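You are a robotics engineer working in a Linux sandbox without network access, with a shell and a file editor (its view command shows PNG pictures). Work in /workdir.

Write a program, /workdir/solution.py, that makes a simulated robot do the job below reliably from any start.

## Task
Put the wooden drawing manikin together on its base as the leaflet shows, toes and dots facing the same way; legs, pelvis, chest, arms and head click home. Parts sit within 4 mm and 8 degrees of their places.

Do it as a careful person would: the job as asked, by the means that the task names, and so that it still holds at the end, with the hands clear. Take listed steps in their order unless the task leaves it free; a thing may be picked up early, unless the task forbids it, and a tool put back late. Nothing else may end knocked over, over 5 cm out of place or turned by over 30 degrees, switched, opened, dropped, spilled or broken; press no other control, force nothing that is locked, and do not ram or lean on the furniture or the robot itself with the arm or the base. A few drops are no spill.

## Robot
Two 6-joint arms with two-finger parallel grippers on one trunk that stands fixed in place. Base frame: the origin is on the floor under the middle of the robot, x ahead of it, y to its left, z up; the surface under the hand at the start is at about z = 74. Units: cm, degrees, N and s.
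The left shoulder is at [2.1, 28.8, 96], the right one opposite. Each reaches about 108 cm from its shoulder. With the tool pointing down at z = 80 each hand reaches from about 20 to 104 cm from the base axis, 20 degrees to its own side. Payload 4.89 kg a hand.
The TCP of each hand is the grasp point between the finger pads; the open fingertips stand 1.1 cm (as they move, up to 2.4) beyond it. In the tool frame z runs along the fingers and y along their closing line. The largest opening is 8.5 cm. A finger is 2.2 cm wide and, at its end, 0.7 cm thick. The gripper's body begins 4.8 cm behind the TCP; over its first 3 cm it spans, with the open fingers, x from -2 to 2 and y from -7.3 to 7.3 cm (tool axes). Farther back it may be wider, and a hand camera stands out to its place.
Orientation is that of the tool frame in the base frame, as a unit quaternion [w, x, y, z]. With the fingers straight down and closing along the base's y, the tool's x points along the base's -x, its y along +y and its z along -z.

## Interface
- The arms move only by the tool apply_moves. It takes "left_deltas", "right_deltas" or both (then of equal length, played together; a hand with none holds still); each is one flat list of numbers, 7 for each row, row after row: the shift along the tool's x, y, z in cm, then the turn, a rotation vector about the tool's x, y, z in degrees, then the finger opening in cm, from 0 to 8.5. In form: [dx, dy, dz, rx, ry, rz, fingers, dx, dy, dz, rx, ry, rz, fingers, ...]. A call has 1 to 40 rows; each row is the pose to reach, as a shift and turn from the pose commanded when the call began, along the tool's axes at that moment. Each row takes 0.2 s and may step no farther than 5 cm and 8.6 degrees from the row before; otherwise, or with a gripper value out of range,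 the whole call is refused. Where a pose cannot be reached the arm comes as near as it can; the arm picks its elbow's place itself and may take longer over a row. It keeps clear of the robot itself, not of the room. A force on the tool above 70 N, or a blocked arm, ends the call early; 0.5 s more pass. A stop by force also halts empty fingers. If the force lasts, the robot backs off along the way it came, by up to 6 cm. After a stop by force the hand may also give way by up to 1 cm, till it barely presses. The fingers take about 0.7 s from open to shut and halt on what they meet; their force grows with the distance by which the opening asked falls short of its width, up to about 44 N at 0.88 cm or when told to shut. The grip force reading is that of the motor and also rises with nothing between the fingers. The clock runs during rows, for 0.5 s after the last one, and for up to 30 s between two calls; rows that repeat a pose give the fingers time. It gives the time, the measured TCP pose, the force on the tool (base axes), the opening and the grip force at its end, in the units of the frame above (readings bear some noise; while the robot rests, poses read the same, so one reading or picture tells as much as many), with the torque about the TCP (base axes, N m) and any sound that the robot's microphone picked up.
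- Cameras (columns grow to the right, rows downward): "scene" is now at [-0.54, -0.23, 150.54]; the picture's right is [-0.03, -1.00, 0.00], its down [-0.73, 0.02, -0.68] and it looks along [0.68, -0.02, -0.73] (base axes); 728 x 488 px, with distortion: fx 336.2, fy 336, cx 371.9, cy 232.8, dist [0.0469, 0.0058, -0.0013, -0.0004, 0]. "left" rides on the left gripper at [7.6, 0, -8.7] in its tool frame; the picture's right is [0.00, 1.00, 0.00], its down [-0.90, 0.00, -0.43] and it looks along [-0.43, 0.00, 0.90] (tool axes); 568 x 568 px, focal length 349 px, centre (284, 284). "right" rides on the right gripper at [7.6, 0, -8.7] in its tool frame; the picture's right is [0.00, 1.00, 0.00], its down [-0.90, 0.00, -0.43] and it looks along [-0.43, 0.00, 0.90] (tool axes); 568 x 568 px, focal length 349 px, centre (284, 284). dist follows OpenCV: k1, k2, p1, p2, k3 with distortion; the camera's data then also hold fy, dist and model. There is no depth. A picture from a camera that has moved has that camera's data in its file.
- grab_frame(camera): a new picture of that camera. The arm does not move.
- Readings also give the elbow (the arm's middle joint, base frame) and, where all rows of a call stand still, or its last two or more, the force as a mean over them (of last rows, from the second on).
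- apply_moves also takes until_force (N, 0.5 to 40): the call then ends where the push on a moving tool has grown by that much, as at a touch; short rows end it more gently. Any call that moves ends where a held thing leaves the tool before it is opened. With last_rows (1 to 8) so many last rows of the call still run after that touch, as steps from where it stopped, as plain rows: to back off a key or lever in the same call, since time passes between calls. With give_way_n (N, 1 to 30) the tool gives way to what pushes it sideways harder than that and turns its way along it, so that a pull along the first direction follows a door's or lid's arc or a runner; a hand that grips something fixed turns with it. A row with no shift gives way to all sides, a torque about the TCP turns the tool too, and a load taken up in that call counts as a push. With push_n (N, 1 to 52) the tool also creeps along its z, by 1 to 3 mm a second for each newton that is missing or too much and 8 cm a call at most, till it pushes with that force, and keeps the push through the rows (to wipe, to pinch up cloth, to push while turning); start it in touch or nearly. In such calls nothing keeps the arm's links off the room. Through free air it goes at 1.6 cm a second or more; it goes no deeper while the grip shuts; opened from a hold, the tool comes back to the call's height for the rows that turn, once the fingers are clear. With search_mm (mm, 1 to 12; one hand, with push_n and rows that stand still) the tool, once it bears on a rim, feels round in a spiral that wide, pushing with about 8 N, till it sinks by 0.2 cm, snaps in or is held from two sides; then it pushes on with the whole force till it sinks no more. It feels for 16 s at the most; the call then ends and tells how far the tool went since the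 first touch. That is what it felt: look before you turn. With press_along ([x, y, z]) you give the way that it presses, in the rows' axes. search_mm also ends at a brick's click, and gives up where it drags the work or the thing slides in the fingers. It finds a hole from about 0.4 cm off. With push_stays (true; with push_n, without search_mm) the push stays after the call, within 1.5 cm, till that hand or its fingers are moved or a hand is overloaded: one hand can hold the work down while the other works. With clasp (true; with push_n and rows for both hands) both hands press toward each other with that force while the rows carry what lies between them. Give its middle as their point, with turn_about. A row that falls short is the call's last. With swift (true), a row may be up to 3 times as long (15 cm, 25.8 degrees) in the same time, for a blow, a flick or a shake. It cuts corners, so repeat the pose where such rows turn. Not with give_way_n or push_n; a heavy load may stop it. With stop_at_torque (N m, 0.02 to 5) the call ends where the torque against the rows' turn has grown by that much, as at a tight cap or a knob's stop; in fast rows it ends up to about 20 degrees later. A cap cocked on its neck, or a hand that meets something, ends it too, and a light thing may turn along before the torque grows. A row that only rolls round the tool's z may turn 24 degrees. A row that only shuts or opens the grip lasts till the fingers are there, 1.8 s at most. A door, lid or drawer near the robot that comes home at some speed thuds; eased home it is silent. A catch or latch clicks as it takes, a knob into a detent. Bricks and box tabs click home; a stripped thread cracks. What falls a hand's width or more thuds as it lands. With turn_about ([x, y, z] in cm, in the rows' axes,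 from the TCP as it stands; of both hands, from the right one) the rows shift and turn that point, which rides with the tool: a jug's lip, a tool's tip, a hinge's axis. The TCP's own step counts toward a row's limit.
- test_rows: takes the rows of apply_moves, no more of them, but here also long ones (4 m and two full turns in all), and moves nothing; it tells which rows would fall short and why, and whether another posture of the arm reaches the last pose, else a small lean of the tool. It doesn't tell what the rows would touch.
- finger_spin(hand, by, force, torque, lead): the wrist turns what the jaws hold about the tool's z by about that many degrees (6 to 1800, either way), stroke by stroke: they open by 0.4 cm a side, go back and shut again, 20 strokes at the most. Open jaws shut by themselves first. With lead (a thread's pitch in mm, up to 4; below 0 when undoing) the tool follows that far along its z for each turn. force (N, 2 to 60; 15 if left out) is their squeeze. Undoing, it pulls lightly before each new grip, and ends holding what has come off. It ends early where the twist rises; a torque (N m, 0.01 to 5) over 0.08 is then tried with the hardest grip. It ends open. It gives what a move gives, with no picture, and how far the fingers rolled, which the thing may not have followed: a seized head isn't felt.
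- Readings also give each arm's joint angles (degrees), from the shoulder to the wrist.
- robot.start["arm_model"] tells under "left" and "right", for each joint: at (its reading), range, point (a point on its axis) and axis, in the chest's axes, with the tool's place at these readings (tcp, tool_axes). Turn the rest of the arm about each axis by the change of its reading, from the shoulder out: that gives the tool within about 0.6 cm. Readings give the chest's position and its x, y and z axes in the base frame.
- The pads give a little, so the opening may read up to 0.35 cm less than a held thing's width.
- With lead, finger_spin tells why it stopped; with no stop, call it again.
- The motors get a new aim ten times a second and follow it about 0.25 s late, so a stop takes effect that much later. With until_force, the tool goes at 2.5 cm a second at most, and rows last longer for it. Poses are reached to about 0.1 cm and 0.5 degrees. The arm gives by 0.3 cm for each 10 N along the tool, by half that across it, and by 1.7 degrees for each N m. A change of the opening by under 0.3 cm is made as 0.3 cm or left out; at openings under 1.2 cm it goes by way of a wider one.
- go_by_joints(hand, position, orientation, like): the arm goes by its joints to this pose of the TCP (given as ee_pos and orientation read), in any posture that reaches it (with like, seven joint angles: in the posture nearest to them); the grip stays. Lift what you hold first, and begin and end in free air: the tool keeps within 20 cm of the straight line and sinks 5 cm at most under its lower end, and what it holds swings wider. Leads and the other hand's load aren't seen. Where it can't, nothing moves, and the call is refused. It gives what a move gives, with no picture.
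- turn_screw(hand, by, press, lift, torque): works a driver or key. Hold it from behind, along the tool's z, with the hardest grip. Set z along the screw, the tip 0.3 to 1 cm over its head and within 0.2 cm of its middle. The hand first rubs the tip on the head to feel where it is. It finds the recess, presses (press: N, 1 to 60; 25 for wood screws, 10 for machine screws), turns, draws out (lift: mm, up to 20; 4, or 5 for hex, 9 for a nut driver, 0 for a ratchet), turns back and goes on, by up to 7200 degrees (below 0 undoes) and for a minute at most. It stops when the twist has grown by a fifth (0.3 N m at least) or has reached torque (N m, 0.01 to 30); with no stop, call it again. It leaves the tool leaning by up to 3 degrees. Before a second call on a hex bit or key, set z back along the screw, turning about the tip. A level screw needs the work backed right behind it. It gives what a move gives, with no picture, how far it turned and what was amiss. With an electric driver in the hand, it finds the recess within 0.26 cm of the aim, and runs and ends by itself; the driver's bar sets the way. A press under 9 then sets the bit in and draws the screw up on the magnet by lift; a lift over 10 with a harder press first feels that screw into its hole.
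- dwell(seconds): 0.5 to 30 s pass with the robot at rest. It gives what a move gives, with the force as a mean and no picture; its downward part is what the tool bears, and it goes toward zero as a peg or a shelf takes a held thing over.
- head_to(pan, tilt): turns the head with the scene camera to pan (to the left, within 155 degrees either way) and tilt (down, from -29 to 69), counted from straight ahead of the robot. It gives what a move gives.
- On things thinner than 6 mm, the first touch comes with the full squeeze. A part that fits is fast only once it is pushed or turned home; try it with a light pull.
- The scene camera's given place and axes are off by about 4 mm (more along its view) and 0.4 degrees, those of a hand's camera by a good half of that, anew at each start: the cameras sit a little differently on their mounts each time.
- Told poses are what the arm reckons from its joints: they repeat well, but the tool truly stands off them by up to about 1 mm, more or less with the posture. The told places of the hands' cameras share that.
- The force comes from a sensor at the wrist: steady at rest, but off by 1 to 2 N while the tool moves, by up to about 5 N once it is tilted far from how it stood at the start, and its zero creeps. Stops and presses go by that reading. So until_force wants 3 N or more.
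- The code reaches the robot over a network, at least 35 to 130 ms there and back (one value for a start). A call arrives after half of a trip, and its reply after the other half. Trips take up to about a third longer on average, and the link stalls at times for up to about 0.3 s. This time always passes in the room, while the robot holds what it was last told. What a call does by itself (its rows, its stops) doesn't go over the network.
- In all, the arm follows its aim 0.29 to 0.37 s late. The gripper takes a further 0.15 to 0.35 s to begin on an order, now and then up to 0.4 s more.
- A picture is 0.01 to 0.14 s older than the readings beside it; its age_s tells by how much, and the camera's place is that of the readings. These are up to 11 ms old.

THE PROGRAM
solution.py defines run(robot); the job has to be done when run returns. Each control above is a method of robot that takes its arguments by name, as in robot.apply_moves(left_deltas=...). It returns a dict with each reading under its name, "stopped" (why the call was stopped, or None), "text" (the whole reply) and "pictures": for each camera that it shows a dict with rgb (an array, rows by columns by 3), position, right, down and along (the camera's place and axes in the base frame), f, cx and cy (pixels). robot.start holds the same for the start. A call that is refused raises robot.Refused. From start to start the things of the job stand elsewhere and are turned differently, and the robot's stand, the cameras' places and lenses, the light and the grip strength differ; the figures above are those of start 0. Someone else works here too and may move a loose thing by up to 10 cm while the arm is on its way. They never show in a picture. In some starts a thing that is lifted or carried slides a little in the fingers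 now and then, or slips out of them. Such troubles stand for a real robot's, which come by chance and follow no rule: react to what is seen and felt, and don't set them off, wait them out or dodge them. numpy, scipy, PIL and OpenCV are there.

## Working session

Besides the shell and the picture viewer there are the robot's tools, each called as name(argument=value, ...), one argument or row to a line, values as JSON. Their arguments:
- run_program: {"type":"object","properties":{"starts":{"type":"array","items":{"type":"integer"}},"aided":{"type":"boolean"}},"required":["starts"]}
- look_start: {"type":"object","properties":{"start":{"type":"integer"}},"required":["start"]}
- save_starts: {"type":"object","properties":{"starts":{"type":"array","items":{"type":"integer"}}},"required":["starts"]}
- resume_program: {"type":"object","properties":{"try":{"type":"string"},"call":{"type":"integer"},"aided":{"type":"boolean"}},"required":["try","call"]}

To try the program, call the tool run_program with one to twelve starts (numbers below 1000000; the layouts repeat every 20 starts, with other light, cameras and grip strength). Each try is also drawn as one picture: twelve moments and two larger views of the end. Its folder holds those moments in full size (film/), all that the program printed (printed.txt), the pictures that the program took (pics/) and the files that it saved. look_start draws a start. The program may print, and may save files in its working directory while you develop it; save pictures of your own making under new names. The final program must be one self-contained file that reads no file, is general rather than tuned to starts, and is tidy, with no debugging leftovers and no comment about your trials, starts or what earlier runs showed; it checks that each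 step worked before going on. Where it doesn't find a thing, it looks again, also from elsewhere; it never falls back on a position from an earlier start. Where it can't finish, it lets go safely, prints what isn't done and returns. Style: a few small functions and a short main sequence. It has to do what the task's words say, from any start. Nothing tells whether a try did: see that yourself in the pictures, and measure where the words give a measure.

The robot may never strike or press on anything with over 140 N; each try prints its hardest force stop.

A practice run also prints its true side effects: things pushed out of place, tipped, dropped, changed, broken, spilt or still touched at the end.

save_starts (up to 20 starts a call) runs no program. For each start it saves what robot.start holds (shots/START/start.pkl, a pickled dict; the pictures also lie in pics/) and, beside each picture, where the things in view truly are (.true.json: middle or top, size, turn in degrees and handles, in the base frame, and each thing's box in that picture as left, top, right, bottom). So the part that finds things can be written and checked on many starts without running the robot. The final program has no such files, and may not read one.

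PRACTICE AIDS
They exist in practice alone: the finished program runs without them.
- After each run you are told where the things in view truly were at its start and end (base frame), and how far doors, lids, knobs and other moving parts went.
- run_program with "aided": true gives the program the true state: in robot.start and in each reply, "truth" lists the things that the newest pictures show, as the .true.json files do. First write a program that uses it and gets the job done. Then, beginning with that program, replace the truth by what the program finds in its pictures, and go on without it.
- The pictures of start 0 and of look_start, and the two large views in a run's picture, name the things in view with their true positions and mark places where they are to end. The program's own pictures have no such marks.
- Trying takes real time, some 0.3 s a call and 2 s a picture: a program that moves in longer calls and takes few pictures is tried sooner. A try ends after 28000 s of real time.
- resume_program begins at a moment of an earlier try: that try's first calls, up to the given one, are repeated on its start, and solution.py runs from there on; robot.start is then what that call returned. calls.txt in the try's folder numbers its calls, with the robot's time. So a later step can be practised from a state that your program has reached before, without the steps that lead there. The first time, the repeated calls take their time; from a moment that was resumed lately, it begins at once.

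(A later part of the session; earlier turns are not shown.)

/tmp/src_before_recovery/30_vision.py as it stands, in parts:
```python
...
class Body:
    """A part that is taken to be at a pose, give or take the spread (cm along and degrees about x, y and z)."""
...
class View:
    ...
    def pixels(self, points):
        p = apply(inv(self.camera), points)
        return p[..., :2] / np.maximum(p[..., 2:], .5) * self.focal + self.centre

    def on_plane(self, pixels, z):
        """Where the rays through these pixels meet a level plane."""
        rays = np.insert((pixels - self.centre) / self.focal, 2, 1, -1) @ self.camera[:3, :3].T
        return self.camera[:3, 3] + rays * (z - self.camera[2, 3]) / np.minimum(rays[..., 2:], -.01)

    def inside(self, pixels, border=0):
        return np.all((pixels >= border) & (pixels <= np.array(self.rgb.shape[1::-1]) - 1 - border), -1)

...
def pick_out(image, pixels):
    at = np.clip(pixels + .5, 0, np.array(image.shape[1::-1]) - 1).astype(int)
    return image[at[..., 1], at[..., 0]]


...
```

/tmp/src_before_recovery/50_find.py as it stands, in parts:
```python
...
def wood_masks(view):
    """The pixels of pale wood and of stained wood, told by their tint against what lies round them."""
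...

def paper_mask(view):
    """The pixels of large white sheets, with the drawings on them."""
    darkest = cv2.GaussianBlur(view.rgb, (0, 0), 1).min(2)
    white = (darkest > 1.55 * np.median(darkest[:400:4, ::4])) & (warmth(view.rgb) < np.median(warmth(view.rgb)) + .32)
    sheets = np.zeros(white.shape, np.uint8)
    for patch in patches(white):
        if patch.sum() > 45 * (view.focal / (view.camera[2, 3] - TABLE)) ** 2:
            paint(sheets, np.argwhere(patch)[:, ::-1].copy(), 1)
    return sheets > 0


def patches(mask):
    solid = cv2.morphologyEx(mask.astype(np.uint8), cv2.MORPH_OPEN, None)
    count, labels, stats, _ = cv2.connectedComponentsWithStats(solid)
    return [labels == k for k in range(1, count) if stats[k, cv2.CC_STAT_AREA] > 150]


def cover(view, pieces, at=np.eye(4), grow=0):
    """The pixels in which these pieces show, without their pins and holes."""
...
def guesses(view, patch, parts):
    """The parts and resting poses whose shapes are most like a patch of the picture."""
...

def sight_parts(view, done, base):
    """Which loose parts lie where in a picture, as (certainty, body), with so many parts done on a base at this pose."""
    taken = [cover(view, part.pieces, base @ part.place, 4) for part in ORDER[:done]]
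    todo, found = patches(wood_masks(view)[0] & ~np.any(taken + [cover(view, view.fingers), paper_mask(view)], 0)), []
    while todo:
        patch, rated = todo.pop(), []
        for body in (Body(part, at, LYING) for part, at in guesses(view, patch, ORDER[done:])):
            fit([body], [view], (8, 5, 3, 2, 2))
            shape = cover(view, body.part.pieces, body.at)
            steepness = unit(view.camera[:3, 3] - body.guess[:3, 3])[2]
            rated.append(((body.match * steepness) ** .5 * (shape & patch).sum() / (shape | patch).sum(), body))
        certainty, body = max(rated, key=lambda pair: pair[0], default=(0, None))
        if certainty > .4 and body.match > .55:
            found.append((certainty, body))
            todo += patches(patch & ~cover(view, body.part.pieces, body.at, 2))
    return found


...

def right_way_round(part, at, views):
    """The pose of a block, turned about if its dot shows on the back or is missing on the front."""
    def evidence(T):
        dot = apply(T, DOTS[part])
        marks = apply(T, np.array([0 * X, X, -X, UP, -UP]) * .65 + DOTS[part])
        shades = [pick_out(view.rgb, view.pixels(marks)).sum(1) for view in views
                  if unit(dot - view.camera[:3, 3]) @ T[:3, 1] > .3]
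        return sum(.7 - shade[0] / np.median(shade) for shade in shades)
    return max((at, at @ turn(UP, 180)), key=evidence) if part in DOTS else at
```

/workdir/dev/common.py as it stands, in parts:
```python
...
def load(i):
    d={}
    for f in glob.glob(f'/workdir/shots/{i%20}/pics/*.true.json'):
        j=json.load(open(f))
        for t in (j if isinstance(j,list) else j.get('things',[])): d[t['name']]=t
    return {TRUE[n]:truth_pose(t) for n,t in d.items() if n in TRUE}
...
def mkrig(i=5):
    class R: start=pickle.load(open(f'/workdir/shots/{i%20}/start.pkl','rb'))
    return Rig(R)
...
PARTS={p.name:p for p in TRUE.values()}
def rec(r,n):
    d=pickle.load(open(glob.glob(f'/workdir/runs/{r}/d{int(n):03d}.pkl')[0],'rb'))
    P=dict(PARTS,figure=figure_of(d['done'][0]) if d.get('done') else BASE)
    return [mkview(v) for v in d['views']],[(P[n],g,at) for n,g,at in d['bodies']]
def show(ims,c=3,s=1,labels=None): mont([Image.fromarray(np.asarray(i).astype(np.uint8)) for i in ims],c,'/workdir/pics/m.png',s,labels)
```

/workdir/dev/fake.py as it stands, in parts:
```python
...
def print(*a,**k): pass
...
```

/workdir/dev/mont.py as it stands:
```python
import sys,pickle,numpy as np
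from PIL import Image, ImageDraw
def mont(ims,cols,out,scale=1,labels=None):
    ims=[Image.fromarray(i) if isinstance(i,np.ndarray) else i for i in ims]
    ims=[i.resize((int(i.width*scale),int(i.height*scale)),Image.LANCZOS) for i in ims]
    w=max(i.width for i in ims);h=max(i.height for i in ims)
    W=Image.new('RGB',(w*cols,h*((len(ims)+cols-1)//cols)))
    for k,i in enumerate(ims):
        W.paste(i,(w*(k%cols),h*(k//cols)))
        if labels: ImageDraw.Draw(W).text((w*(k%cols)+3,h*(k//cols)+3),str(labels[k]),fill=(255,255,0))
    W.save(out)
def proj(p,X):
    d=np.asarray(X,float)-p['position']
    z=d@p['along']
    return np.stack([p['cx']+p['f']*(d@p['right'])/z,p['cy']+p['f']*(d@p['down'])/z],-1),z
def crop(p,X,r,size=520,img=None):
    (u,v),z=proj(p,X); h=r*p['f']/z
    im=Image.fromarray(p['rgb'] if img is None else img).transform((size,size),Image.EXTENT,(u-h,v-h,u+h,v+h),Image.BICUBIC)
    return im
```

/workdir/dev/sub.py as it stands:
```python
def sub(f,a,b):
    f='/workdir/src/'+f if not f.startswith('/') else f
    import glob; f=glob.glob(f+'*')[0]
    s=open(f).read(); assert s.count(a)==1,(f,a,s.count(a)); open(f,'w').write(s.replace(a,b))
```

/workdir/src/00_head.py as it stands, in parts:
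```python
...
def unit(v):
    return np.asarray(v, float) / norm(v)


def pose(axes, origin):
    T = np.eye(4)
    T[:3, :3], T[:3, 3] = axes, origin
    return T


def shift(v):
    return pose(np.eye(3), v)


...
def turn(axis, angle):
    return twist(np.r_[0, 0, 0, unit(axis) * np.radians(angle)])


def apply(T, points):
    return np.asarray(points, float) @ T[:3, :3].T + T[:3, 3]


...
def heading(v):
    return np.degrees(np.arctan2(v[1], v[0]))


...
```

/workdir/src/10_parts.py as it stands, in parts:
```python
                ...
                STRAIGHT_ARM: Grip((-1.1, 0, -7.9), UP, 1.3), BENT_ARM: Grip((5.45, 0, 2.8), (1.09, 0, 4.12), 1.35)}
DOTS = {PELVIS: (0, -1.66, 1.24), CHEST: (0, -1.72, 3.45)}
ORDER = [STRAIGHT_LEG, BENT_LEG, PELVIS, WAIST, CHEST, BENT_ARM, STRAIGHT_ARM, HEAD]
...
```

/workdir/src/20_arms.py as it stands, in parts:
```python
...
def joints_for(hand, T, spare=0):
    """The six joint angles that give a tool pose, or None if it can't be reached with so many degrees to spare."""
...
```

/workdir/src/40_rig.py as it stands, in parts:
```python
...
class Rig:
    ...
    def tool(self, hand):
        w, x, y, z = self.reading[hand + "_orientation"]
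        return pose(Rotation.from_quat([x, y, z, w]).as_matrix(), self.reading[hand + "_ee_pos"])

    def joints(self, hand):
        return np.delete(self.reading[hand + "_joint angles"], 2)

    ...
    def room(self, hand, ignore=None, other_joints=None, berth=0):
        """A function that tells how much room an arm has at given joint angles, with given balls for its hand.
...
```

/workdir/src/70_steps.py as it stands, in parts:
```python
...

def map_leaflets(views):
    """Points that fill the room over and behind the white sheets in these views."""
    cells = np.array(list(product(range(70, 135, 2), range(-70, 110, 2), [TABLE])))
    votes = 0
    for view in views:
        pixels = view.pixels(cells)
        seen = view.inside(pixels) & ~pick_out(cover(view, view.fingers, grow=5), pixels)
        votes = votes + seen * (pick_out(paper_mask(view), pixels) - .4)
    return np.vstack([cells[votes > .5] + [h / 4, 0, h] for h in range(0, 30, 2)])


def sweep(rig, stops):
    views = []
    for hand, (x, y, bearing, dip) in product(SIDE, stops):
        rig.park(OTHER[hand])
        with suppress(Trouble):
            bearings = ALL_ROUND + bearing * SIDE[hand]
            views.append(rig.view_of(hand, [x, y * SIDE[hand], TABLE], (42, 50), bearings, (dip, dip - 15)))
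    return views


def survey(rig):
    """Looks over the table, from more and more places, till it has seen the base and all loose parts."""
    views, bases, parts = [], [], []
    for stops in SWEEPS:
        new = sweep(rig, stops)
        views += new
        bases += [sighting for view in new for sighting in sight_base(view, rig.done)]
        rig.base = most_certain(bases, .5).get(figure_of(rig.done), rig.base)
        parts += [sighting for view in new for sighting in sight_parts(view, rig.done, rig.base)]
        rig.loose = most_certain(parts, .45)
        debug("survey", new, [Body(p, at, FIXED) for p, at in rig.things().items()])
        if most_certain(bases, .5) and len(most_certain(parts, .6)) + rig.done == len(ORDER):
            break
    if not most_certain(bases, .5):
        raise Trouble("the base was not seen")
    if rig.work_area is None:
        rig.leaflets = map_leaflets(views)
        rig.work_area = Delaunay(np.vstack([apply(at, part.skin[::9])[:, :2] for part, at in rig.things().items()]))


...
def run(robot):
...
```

View /workdir/pics/m.png

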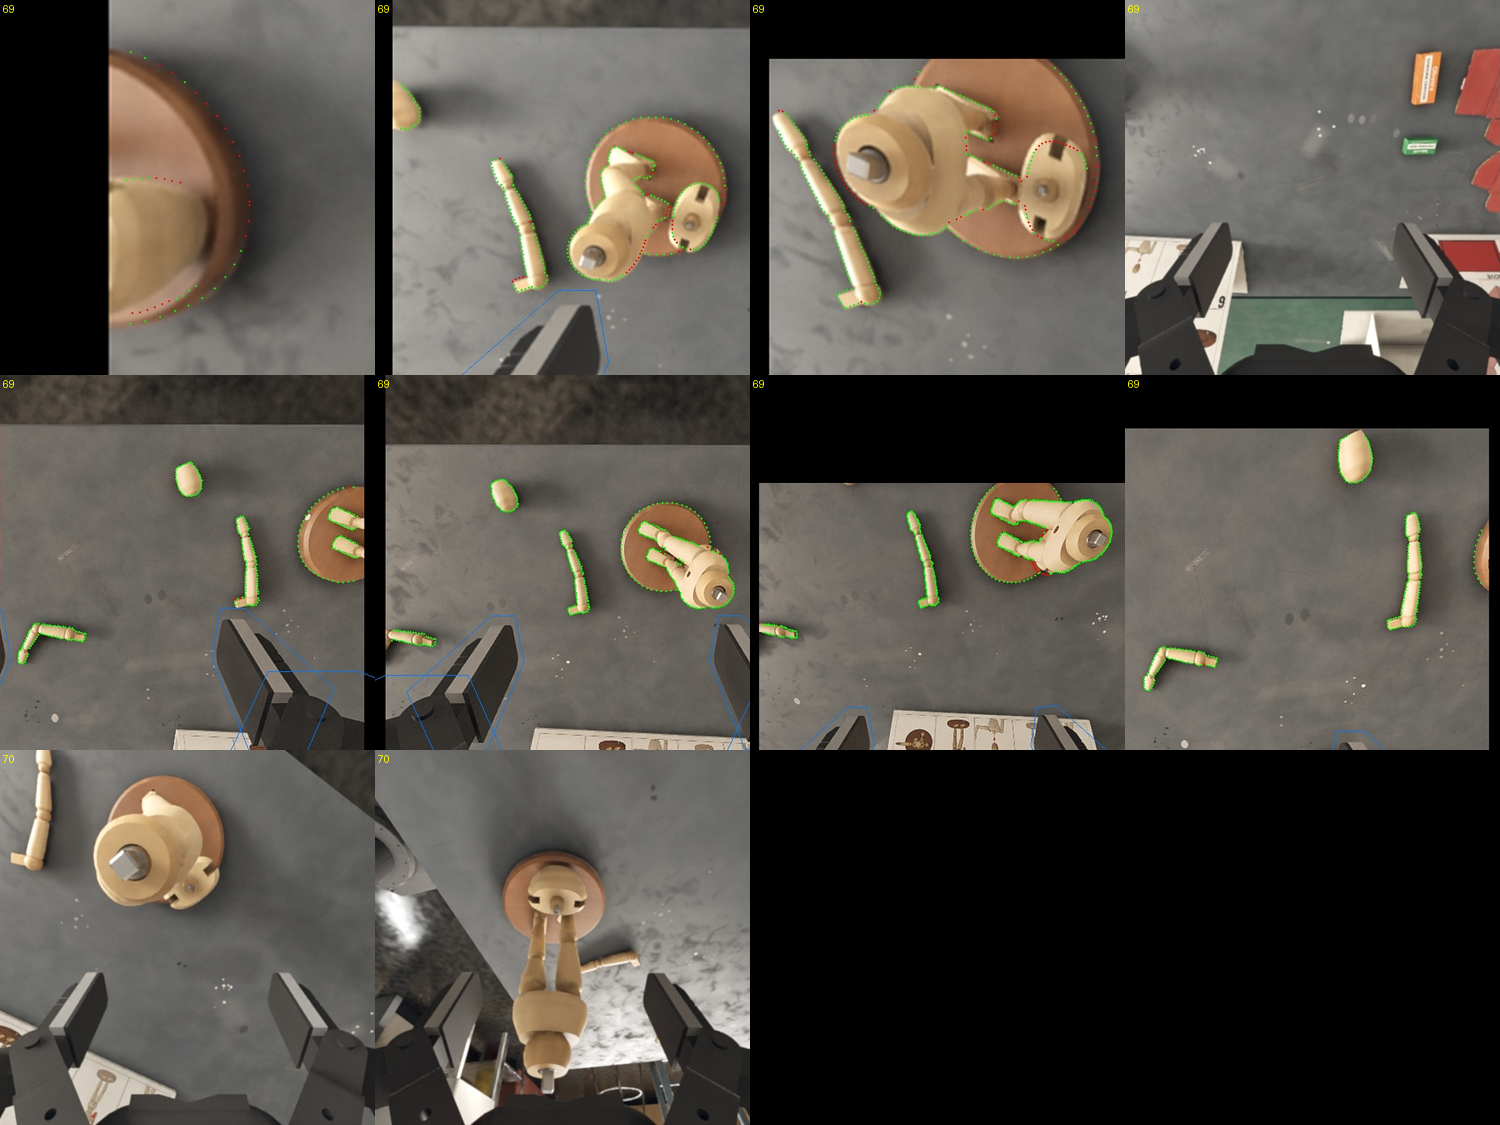

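```bash
cd /workdir && cat > /tmp/t.py <<'EOF'
exec(open('/workdir/dev/common.py').read())
for n in (69,71):
    _,B=rec('028_start68',n); V,_=rec('028_start68',n+1); at=[a for p,g,a in B if p is CHEST][0]; fig=[(p,a) for p,g,a in B if p.name=='figure'][0]
    print(apply(at,CHEST.middle),at[2,:3])
    for h in (0,1.8):
        b=Body(CHEST,shift(h*UP)@at,(1,1,.5,5,5,15)); fit([b,Body(*fig,STANDING)],V); print(h,b.match,apply(b.at,CHEST.middle),b.at[2,:3],heading(b.at[:3,0]))
def state(run,tag,reading=None):
    s=pickle.load(open(f'runs/{run}/ck_{tag}.pkl','rb')); rig=mkrig(5); rig.reading=reading or s['reading']
    rig.loose={PARTS[n]:v for n,v in s['loose'].items()}; rig.base,rig.done,rig.leaflets,rig.work_area=s['base'],s['done'],s['leaflets'],Delaunay(s['work']); return rig
rig=state('028_start69','straight_arm',pickle.load(open('runs/033_start69/reading.pkl','rb')))
for h in SIDE: print(h,rig.tool(h)[:3,3],rig.tool(h)[:3,2],rig.joints(h),joints_for(h,rig.tool(h),-20))
h='right'; gap=rig.room(h,None,rig.joints('left')); T=rig.tool(h)
print(gap(rig.joints(h),rig.load(h)),[round(gap(joints_for(h,shift(by)@T),rig.load(h)),1) for by in DETOURS+[-9*T[:3,2]]])
EOF
python3 /tmp/t.py; grep -n -B3 -A6 "fingers met" runs/028_start69/log.txt | cut -c1-170
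```

```text
[75.025  3.085 77.756] [ 0.021 -0.098  0.995]
0 0.3761467889908257 [74.889  3.466 78.298] [-0.039 -0.128  0.991] 158.57316079541783
1.8 0.8288288288288288 [74.594  3.176 79.522] [-0.    -0.005  1.   ] 159.1915399214364
[74.984  3.096 77.777] [ 0.03  -0.084  0.996]
0 0.39814814814814814 [74.891  3.429 78.277] [-0.038 -0.099  0.994] 158.52740088352823
1.8 0.7657657657657657 [74.614  3.162 79.53 ] [ 0.002 -0.008  1.   ] 159.28655437270146
left [ 50.05  48.02 103.99] [ 0.006 -0.002 -1.   ] [-25.3  -7.4 112.2 104.9  89.8 -25.4] [-25.467  -7.654 112.4   105.006  89.748 -25.581]
right [75.82 -2.39 97.78] [0.336 0.842 0.422] [  5.3  75.6  56.1 267.3  36.1 122.5] [  5.346  75.446  56.314 267.432  36.183 122.593]
1.5922903020553942 [-inf, np.float64(4.1), np.float64(7.6), np.float64(15.8), np.float64(15.8), -inf, np.float64(-3.5), -inf, -inf, -inf]
120-===== chest robot time 1038.8 cpu 212
121-64 examine chest m=0.92 d=[-0.02 0.04 0.05 | 0.2 0.4 0.1] 0.91 0.92 0.78 
122-65 before grip chest m=0.99 d=[-0.00 0.04 -0.03 | 0.5 0.3 0.1] 
123:Trouble: the fingers met something beside the chest
124-66 survey head m=0.00 d=[-0.00 0.00 0.00 | -0.0 0.0 -0.0] 0.00 0.00 0.00 0.00 
125-===== chest robot time 1113.7 cpu 227
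126-67 examine chest m=0.94 d=[-0.01 0.02 0.04 | 0.2 0.2 0.3] 0.94 0.94 0.94 
127-68 before grip chest m=0.96 d=[-0.01 0.03 -0.04 | 0.0 0.5 -0.2] 
128-gripped t 1156.2 [90.47  3.57 76.18] F [-0.7, 1.2, -0.1] T [-0.11, -0.05, 0.02] w 5.56 g 31.3 stop  {}
129-69 held chest m=0.92 d=[-0.01 -0.12 -0.12 | -0.6 -1.0 0.7] 0.60 [-0.03 0.05 0.17 | 1.1 0.8 0.2]
```

```bash
cd /workdir && cat > /tmp/t.py <<'EOF'
exec(open('/workdir/dev/common.py').read())
s=pickle.load(open('shots/5/start.pkl','rb')); m=s['arm_model']['right']
print([j['range'] for j in (m['joints'] if 'joints' in m else m.values()) if isinstance(j,dict)])
V,B=rec('028_start69',65); print(B[0][2]); V2,_=rec('028_start69',64); V3,_=rec('028_start69',67)
ims=[v.rgb for v in V2+V+V3[:1]]
for f in sorted(glob.glob('runs/028_start65/film/*'))[-2:]: ims.append(cv2.resize(np.array(Image.open(f).convert('RGB')),(568,568)))
show(ims,3,.8)
EOF
python3 /tmp/t.py; grep -n -B4 -A3 "straight leg is not where" runs/028_start65/log.txt | cut -c1-170;  grep -n -B4 -A3 "base is not where" runs/028_start42/log.txt | cut -c1-170; grep -h "FORCED DROP chest" runs/028*/log.txt
```

```text
[]
[[ 0.971 -0.101 -0.217 91.473]
 [ 0.227  0.112  0.967 -0.536]
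 [-0.073 -0.989  0.131 75.271]
 [ 0.     0.     0.     1.   ]]
6-4 calibrate base m=0.91 d=[0.07 0.08 0.00 | 0.0 0.0 0.1] [-0.12 -0.03 -0.12 | -0.1 -0.2 0.2]
7-===== straight leg robot time 125.0 cpu 63
8-5 examine straight leg m=0.98 d=[-0.01 0.01 0.03 | -0.3 -0.0 -0.0] 0.98 0.98 0.71 
9-6 before grip straight leg m=0.05 d=[0.27 -0.11 0.00 | -0.1 0.0 -3.5] 
10:Trouble: the straight leg is not where it was
11-7 survey pelvis m=0.00 d=[-0.00 0.00 -0.00 | 0.0 -0.0 -0.0] 0.00 0.00 0.00 0.00 0.00 0.00 0.00 0.00 
12-8 calibrate base m=0.91 d=[0.05 0.06 -0.08 | 0.0 0.0 -0.4] [0.07 -0.02 0.07 | -0.1 -0.1 0.0]
13-9 calibrate base m=0.91 d=[0.04 0.05 0.01 | 0.0 0.0 0.1] [0.01 -0.01 -0.00 | -0.0 -0.1 0.0]
6-base gripped t 96.3 [77.05  1.03 77.25] F [0.0, -0.5, 0.6] T [0.05, -0.05, -0.01] w 4.08 g 26.3 stop  {}
7-4 base base m=0.98 d=[-0.23 0.02 -0.00 | 0.0 -0.0 0.5] 
8-5 calibrate base m=0.88 d=[0.20 -0.17 0.00 | 0.0 -0.0 0.3] [0.15 0.05 -0.14 | -0.3 0.2 -0.2]
9-6 calibrate base m=0.27 d=[0.15 -0.22 0.16 | -0.0 -0.0 -0.1] [0.22 0.55 -0.36 | 0.2 -0.2 -0.2]
10:Trouble: the base is not where it was
11-7 survey bent leg m=0.00 d=[-0.00 -0.00 -0.00 | 0.0 -0.0 -0.0] 0.00 0.00 0.00 0.00 0.00 0.00 0.00 0.00 
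12-8 base base m=0.99 d=[-0.12 0.07 0.00 | -0.0 -0.0 0.3] 
13-base gripped t 227.5 [80.78  8.39 77.27] F [-0.7, 0.3, 3.4] T [-0.01, 0.17, 0.06] w 4.08 g 26.1 stop  {}
FORCED DROP chest 4
FORCED DROP chest 0
FORCED DROP chest 2
FORCED DROP chest 4
FORCED DROP chest 2
```

View /workdir/pics/m.png

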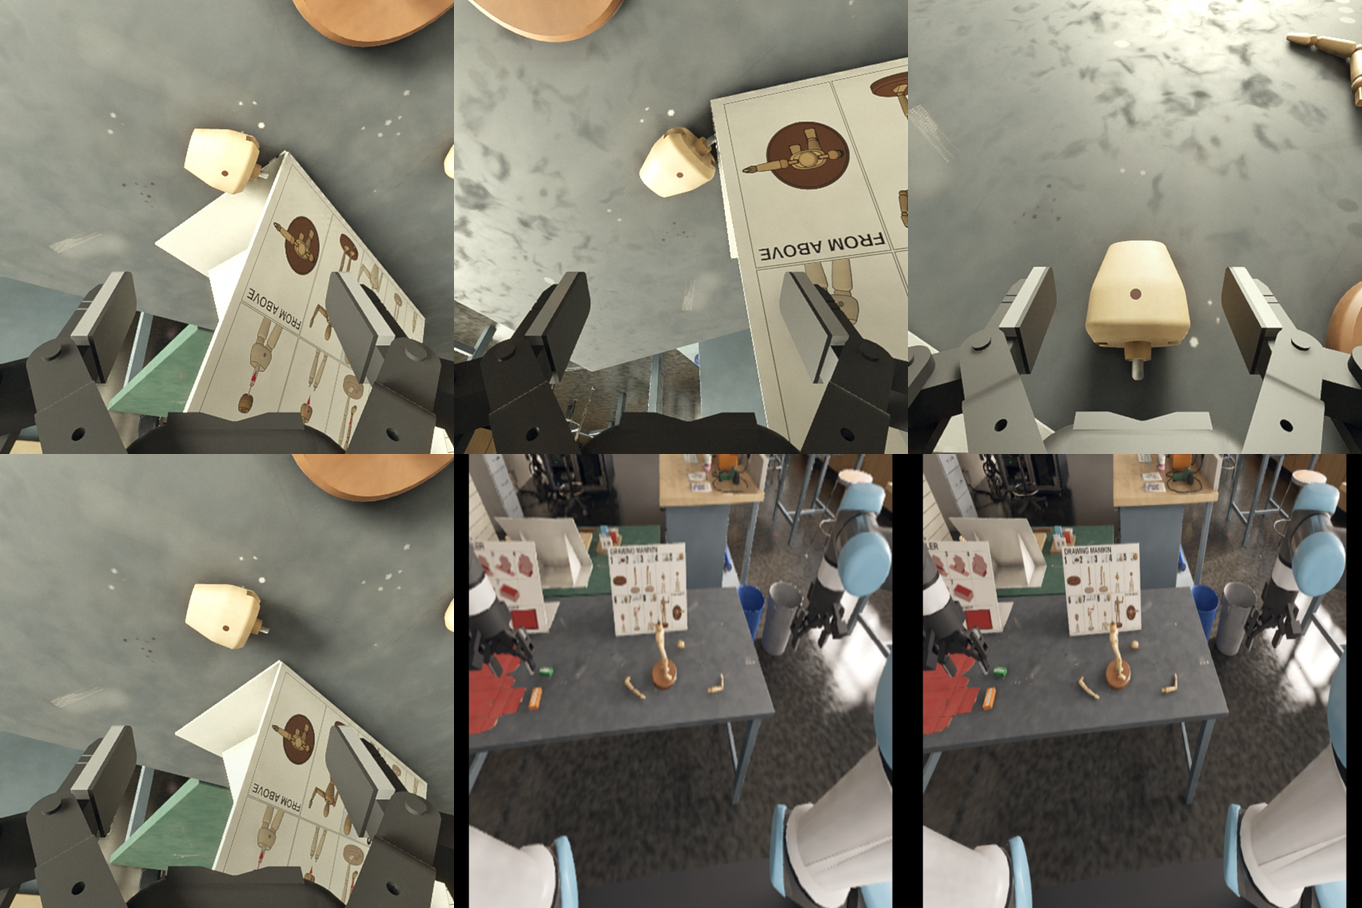

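```bash
cd /workdir && cat >> dev/common.py <<'EOF'
def state(run,tag,reading=None):
    s=pickle.load(open(f'/workdir/runs/{run}/ck_{tag}.pkl','rb')); rig=mkrig(5); rig.reading=reading or s.get('reading',rig.reading)
    rig.loose={PARTS[n]:v for n,v in s['loose'].items()}; rig.base,rig.done,rig.leaflets,rig.work_area=s['base'],s['done'],s['leaflets'],Delaunay(s['work']); return rig
EOF
cat > /tmp/t.py <<'EOF'
exec(open('/workdir/dev/common.py').read())
ims=[]
def draw(v,L):
    im=v.rgb.astype(np.uint8).copy()
    for p in v.pixels(L[L[:,2]<74.5]): cv2.circle(im,tuple(int(x) for x in p),3,(255,0,255),-1)
    return im
rig=state('028_start69','chest'); V,_=rec('028_start69',64); ims+=[draw(v,rig.leaflets) for v in V]
for r in ('028_start69','028_start43','028_start65','028_start68','028_start40'):
    rig=state(r,'straight_leg'); V,_=rec(r,0); ims+=[draw(v,rig.leaflets) for v in (V[2],V[6])]
    print(r,{p.name:round(cKDTree(rig.leaflets).query(apply(at,p.skin))[0].min()) for p,at in rig.loose.items()})
show(ims,4,.65)
EOF
python3 /tmp/t.py
```

```text
Traceback (most recent call last):
  File "/tmp/t.py", line 10, in <module>
    print(r,{p.name:round(cKDTree(rig.leaflets).query(apply(at,p.skin))[0].min()) for p,at in rig.loose.items()})
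                    ~~~~~^^^^^^^^^^^^^^^^^^^^^^^^^^^^^^^^^^^^^^^^^^^^^^^^^^^^^^^^
OverflowError: cannot convert float infinity to integer
```

View /workdir/pics/m.png

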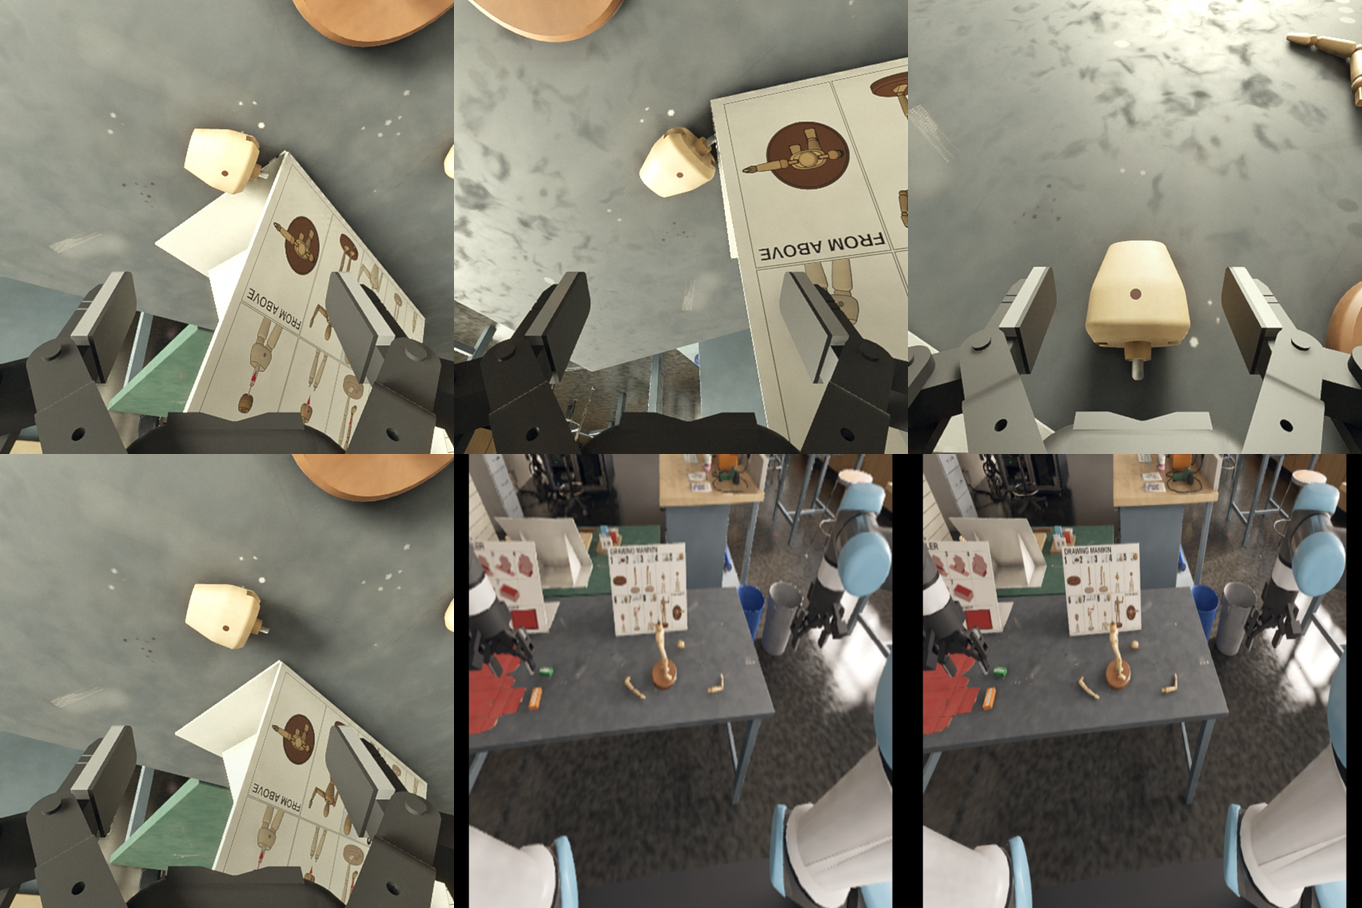

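```bash
cd /workdir && cat > /tmp/t.py <<'EOF'
exec(open('/workdir/dev/common.py').read())
import os
S={}
for f in sorted(glob.glob('runs/*/d000.pkl')):
    d=pickle.load(open(f,'rb'))
    if d['tag']=='survey' and len(d['views'])==8: S[int(f.split('start')[1].split('/')[0])]=f.split('/')[1]
pickle.dump(S,open('/tmp/surveys.pkl','wb'))
ims=[];lab=[]
for i,r in sorted(S.items(),key=lambda t:t[0]%20):
    V,_=rec(r,0); L=map_leaflets(V); L=L[L[:,2]<74.5]
    print(i,r,len(L),[ (int(np.median(v.rgb.min(2)[:400])),int(np.percentile(v.rgb.min(2),97))) for v in (V[2],V[3],V[6])])
    for v in V[2:3]:
        im=v.rgb.astype(np.uint8).copy()
        for p in v.pixels(L): cv2.circle(im,tuple(int(x) for x in p),3,(255,0,255),-1)
        ims.append(im); lab.append(str(i))
show(ims,5,.5,lab)
EOF
python3 /tmp/t.py
```

```text
0 015_start0 404 [(93, 204), (96, 221), (92, 178)]
40 028_start40 441 [(107, 226), (103, 226), (115, 234)]
1 015_start1 360 [(94, 202), (91, 196), (106, 216)]
61 025_start61 335 [(91, 184), (94, 193), (124, 213)]
2 015_start2 358 [(105, 228), (92, 208), (93, 194)]
42 028_start42 330 [(105, 213), (105, 219), (123, 244)]
3 015_start3 396 [(102, 192), (93, 187), (120, 219)]
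43 028_start43 364 [(98, 182), (98, 205), (125, 218)]
4 016_start4 123 [(117, 183), (98, 171), (143, 212)]
44 025_start44 179 [(92, 145), (78, 135), (142, 220)]
25 014_start25 439 [(93, 171), (91, 178), (113, 186)]
5 016_start5 427 [(87, 183), (90, 194), (110, 215)]
65 028_start65 439 [(91, 186), (95, 202), (107, 192)]
6 016_start6 404 [(105, 227), (84, 212), (102, 197)]
7 016_start7 371 [(118, 241), (109, 225), (108, 213)]
47 025_start47 374 [(109, 208), (97, 196), (110, 210)]
8 016_start8 261 [(122, 237), (123, 234), (124, 242)]
68 028_start68 269 [(107, 208), (106, 210), (107, 207)]
9 016_start9 413 [(121, 208), (116, 220), (124, 236)]
69 028_start69 0 [(133, 180), (109, 160), (137, 213)]
```

View /workdir/pics/m.png

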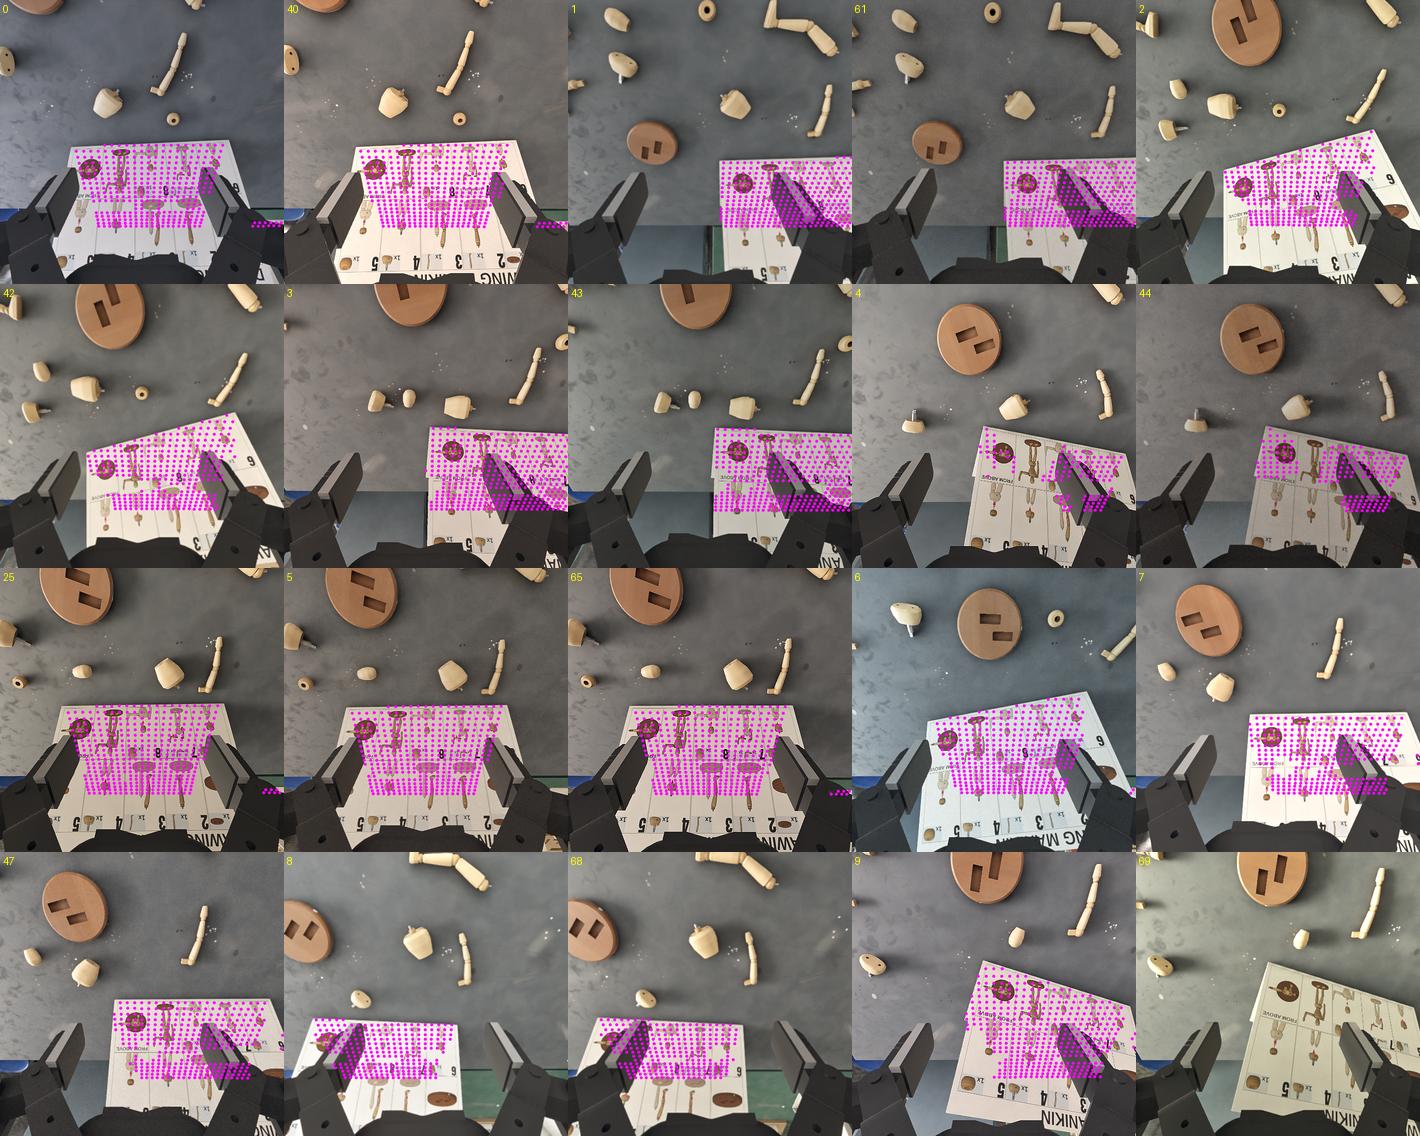

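```bash
cd /workdir && cat > /tmp/t.py <<'EOF'
exec(open('/workdir/dev/common.py').read())
for i in range(10):
    d={}
    for f in glob.glob(f'/workdir/shots/{i}/pics/*.true.json'):
        j=json.load(open(f))
        for t in (j if isinstance(j,list) else j.get('things',[])):
            if 'leafl' in t['name']: d[tuple(t['centre'])]=(t['centre'],t['size'],t['yaw'],t.get('tilt'))
    print(i,list(d.values()))
print(cv2.__version__)
V,_=rec('028_start69',0); V2,_=rec('025_start44',0); ims=[]
for v in (V[1],V[2],V[3],V[6],V2[2],V2[6]):
    g=cv2.GaussianBlur(v.rgb.mean(2),(0,0),1.2).astype(np.uint8); e=cv2.Canny(g,20,50); im=v.rgb.copy(); im[e>0]=(255,0,255); ims.append(im)
show(ims,3,.8)
EOF
python3 /tmp/t.py
```

```text
0 []
1 []
2 []
3 []
4 []
5 []
6 []
7 []
8 []
9 []
4.12.0
```

View /workdir/pics/m.png

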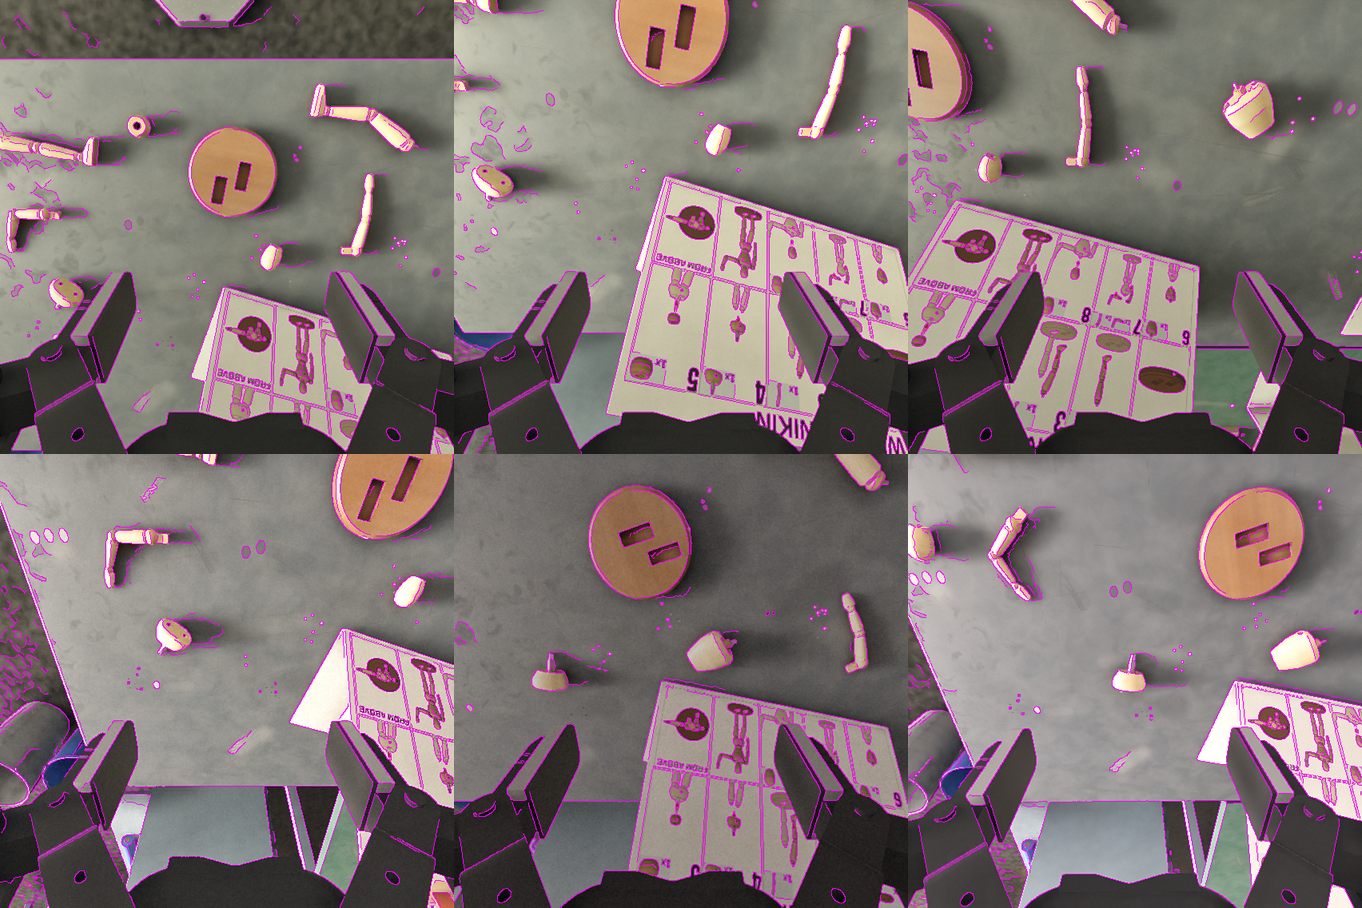

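```bash
cd /workdir && cat > /tmp/t.py <<'EOF'
exec(open('/workdir/dev/common.py').read())
V,_=rec('028_start69',0)
a,b=V[3].on_plane(np.array([[59,251.],[364,331]]),74); print(a,b,norm(a-b),heading(b-a),(a+b)/2, V[2].on_plane(np.array([267.5,221]),74))
u=unit(b-a); back=np.cross(u,UP)
for v,p,c in ((V[3],(355,515),b),(V[2],(191,516),a),(V[2],(228,337),a),(V[6],(362,335),a)):
    e=v.camera[:3,3]; r=v.on_plane(np.array(p,float),74)-e; P=e+r*((c-e)@u)/(r@u); print((P-c)@back,P[2]-74, (v.on_plane(np.array(p,float),74)-c)@back)
EOF
python3 /tmp/t.py
```

```text
[88.217  7.155 74.   ] [101.075  47.434  74.   ] 42.28187517040027 72.29596096930716 [94.646 27.294 74.   ] [88.252  7.812 74.   ]
11.52049735232727 19.522218910305526 48.310557396124636
14.140435167279868 26.555456667241558 72.09373979296238
16.78722719234931 2.552852602241316 18.97511137987908
18.376877049338095 0.2585179363572081 18.55599512132558
```

```bash
cd /workdir && cat > /tmp/ed.py <<'EOF'
import sys; sys.path.insert(0,'/workdir/dev')
from sub import sub
f='/workdir/src/50_find.py'; s=open(f).read()
a=s.index('def paper_mask'); b=s.index('def patches'); s=s[:a]+s[b:]
s=s.replace('''def right_way_round''','''def find_leaflet(views):
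    """The pose of the leaflet's board at which there are edges all along its rim, and none just outside it."""
    poses = np.array([shift([x, y, TABLE]) @ spin for spin in [turn(UP, angle) for angle in range(-36, 37, 3)]
                      for x, y in product(range(80, 120), range(-40, 50))], np.float32)
    rim, outside = ([[h * .54, side * (21 + by), h] for h in (1, 4, 7, 10) for side in (1, -1)]
                    + [[-by, y, 0] for y in range(-20, 21, 4)] for by in (0, 2))
    scores = 0
    for view, (sign, points) in product(views, ((1, rim), (-1, outside))):
        edges = cv2.Canny(cv2.GaussianBlur(view.rgb.mean(2), (0, 0), 1.2).astype(np.uint8), 20, 50)
        near = ~cover(view, view.fingers, grow=9) / (1 + (cv2.distanceTransform(~edges, cv2.DIST_L2, 3) / 5) ** 2)
        pixels = view.pixels(points @ poses[:, :3, :3].transpose(0, 2, 1) + poses[:, None, :3, 3])
        scores = scores + sign * (pick_out(near, pixels) * view.inside(pixels)).sum(1)
    return poses[scores.argmax()]


def right_way_round''')
s=s.replace('''def sight_parts(view, done, base):
    """Which loose parts lie where in a picture, as (certainty, body), with so many parts done on a base at this pose."""
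    taken = [cover(view, part.pieces, base @ part.place, 4) for part in ORDER[:done]]
    todo, found = patches(wood_masks(view)[0] & ~np.any(taken + [cover(view, view.fingers), paper_mask(view)], 0)), []
''','''def sight_parts(rig, view):
    """Which loose parts lie where in a picture, as (certainty, body)."""
    taken = [cover(view, part.pieces, rig.base @ part.place, 4) for part in ORDER[:rig.done]]
    taken += [cover(view, view.fingers), cover(view, [(WOOD, rig.leaflet)])]
    todo, found = patches(wood_masks(view)[0] & ~np.any(taken, 0)), []
''').replace('guesses(view, patch, ORDER[done:])','guesses(view, patch, ORDER[rig.done:])')
open(f,'w').write(s)
sub('10','''DOTS = {''','''LEAFLET = [(x, y, h) for h in range(0, 28, 1) for y in range(-22, 23) for x in (h * .54 - 1, 18.5 - h * .16)]
DOTS = {''')
f='/workdir/src/70_steps.py'; s=open(f).read()
a=s.index('def map_leaflets'); b=s.index('def sweep'); s=s[:a]+s[b:]
s=s.replace('sight_parts(view, rig.done, rig.base)','sight_parts(rig, view)').replace('''        rig.leaflets = map_leaflets(views)
''','').replace('''        views += new
''','''        views += new
        rig.leaflet = apply(find_leaflet(views), LEAFLET)
''')
open(f,'w').write(s)
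import subprocess; subprocess.run("sed -i 's/\.leaflets/.leaflet/g' src/*.py dev/dbg.py dev/common.py dev/fake.py dev/t14.py",shell=True)
EOF
python3 /tmp/ed.py; cat > /tmp/t.py <<'EOF'
exec(open('/workdir/dev/common.py').read())
S=pickle.load(open('/tmp/surveys.pkl','rb')); VV={i:rec(r,0)[0] for i,r in S.items()}
ims=[];lab=[]
for i,V in sorted(VV.items(),key=lambda t:t[0]%20):
    t=time.time(); T=find_leaflet(V); print(i,T[:2,3],round(heading(T[:3,0])),apply(T,[9,0,0]),round(time.time()-t,1))
    v=V[2]; im=v.rgb.copy(); im[cover(v,[(WOOD,apply(T,LEAFLET))]),1]*=.6; ims.append(im); lab.append(str(i))
show(ims,5,.45,lab)
EOF
python3 /tmp/t.py
```

```text
0 [97. 12.] 3 [105.988  12.471  74.   ] 3.6
40 [97. 12.] 6 [105.951  12.941  74.   ] 4.1
1 [102.  37.] 3 [110.988  37.471  74.   ] 4.0
61 [103.  25.] 3 [111.988  25.471  74.   ] 3.8
2 [100.  14.] 18 [108.56   16.781  74.   ] 4.0
42 [100.  14.] 18 [108.56   16.781  74.   ] 4.6
3 [98. 23.] -3 [106.988  22.529  74.   ] 4.3
43 [98. 27.] -3 [106.988  26.529  74.   ] 3.5
4 [102.  28.] -12 [110.803  26.129  74.   ] 3.4
44 [101.  27.] -12 [109.803  25.129  74.   ] 3.8
25 [96. 10.] 0 [105.  10.  74.] 3.8
5 [96. 10.] 0 [105.  10.  74.] 3.3
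65 [96. 11.] 0 [105.  11.  74.] 3.3
6 [96. 13.] 12 [104.803  14.871  74.   ] 3.4
7 [98. 23.] 3 [106.988  23.471  74.   ] 3.9
47 [98. 23.] 3 [106.988  23.471  74.   ] 3.4
8 [106.  -1.] -3 [114.988  -1.471  74.   ] 4.0
68 [106.  -1.] -6 [114.951  -1.941  74.   ] 3.3
9 [93. 23.] -18 [101.56   20.219  74.   ] 3.4
69 [95. 28.] -18 [103.56   25.219  74.   ] 3.1/tmp/ed.py:42: SyntaxWarning: invalid escape sequence '\.'
  import subprocess; subprocess.run("sed -i 's/\.leaflets/.leaflet/g' src/*.py dev/dbg.py dev/common.py dev/fake.py dev/t14.py",shell=True)
```

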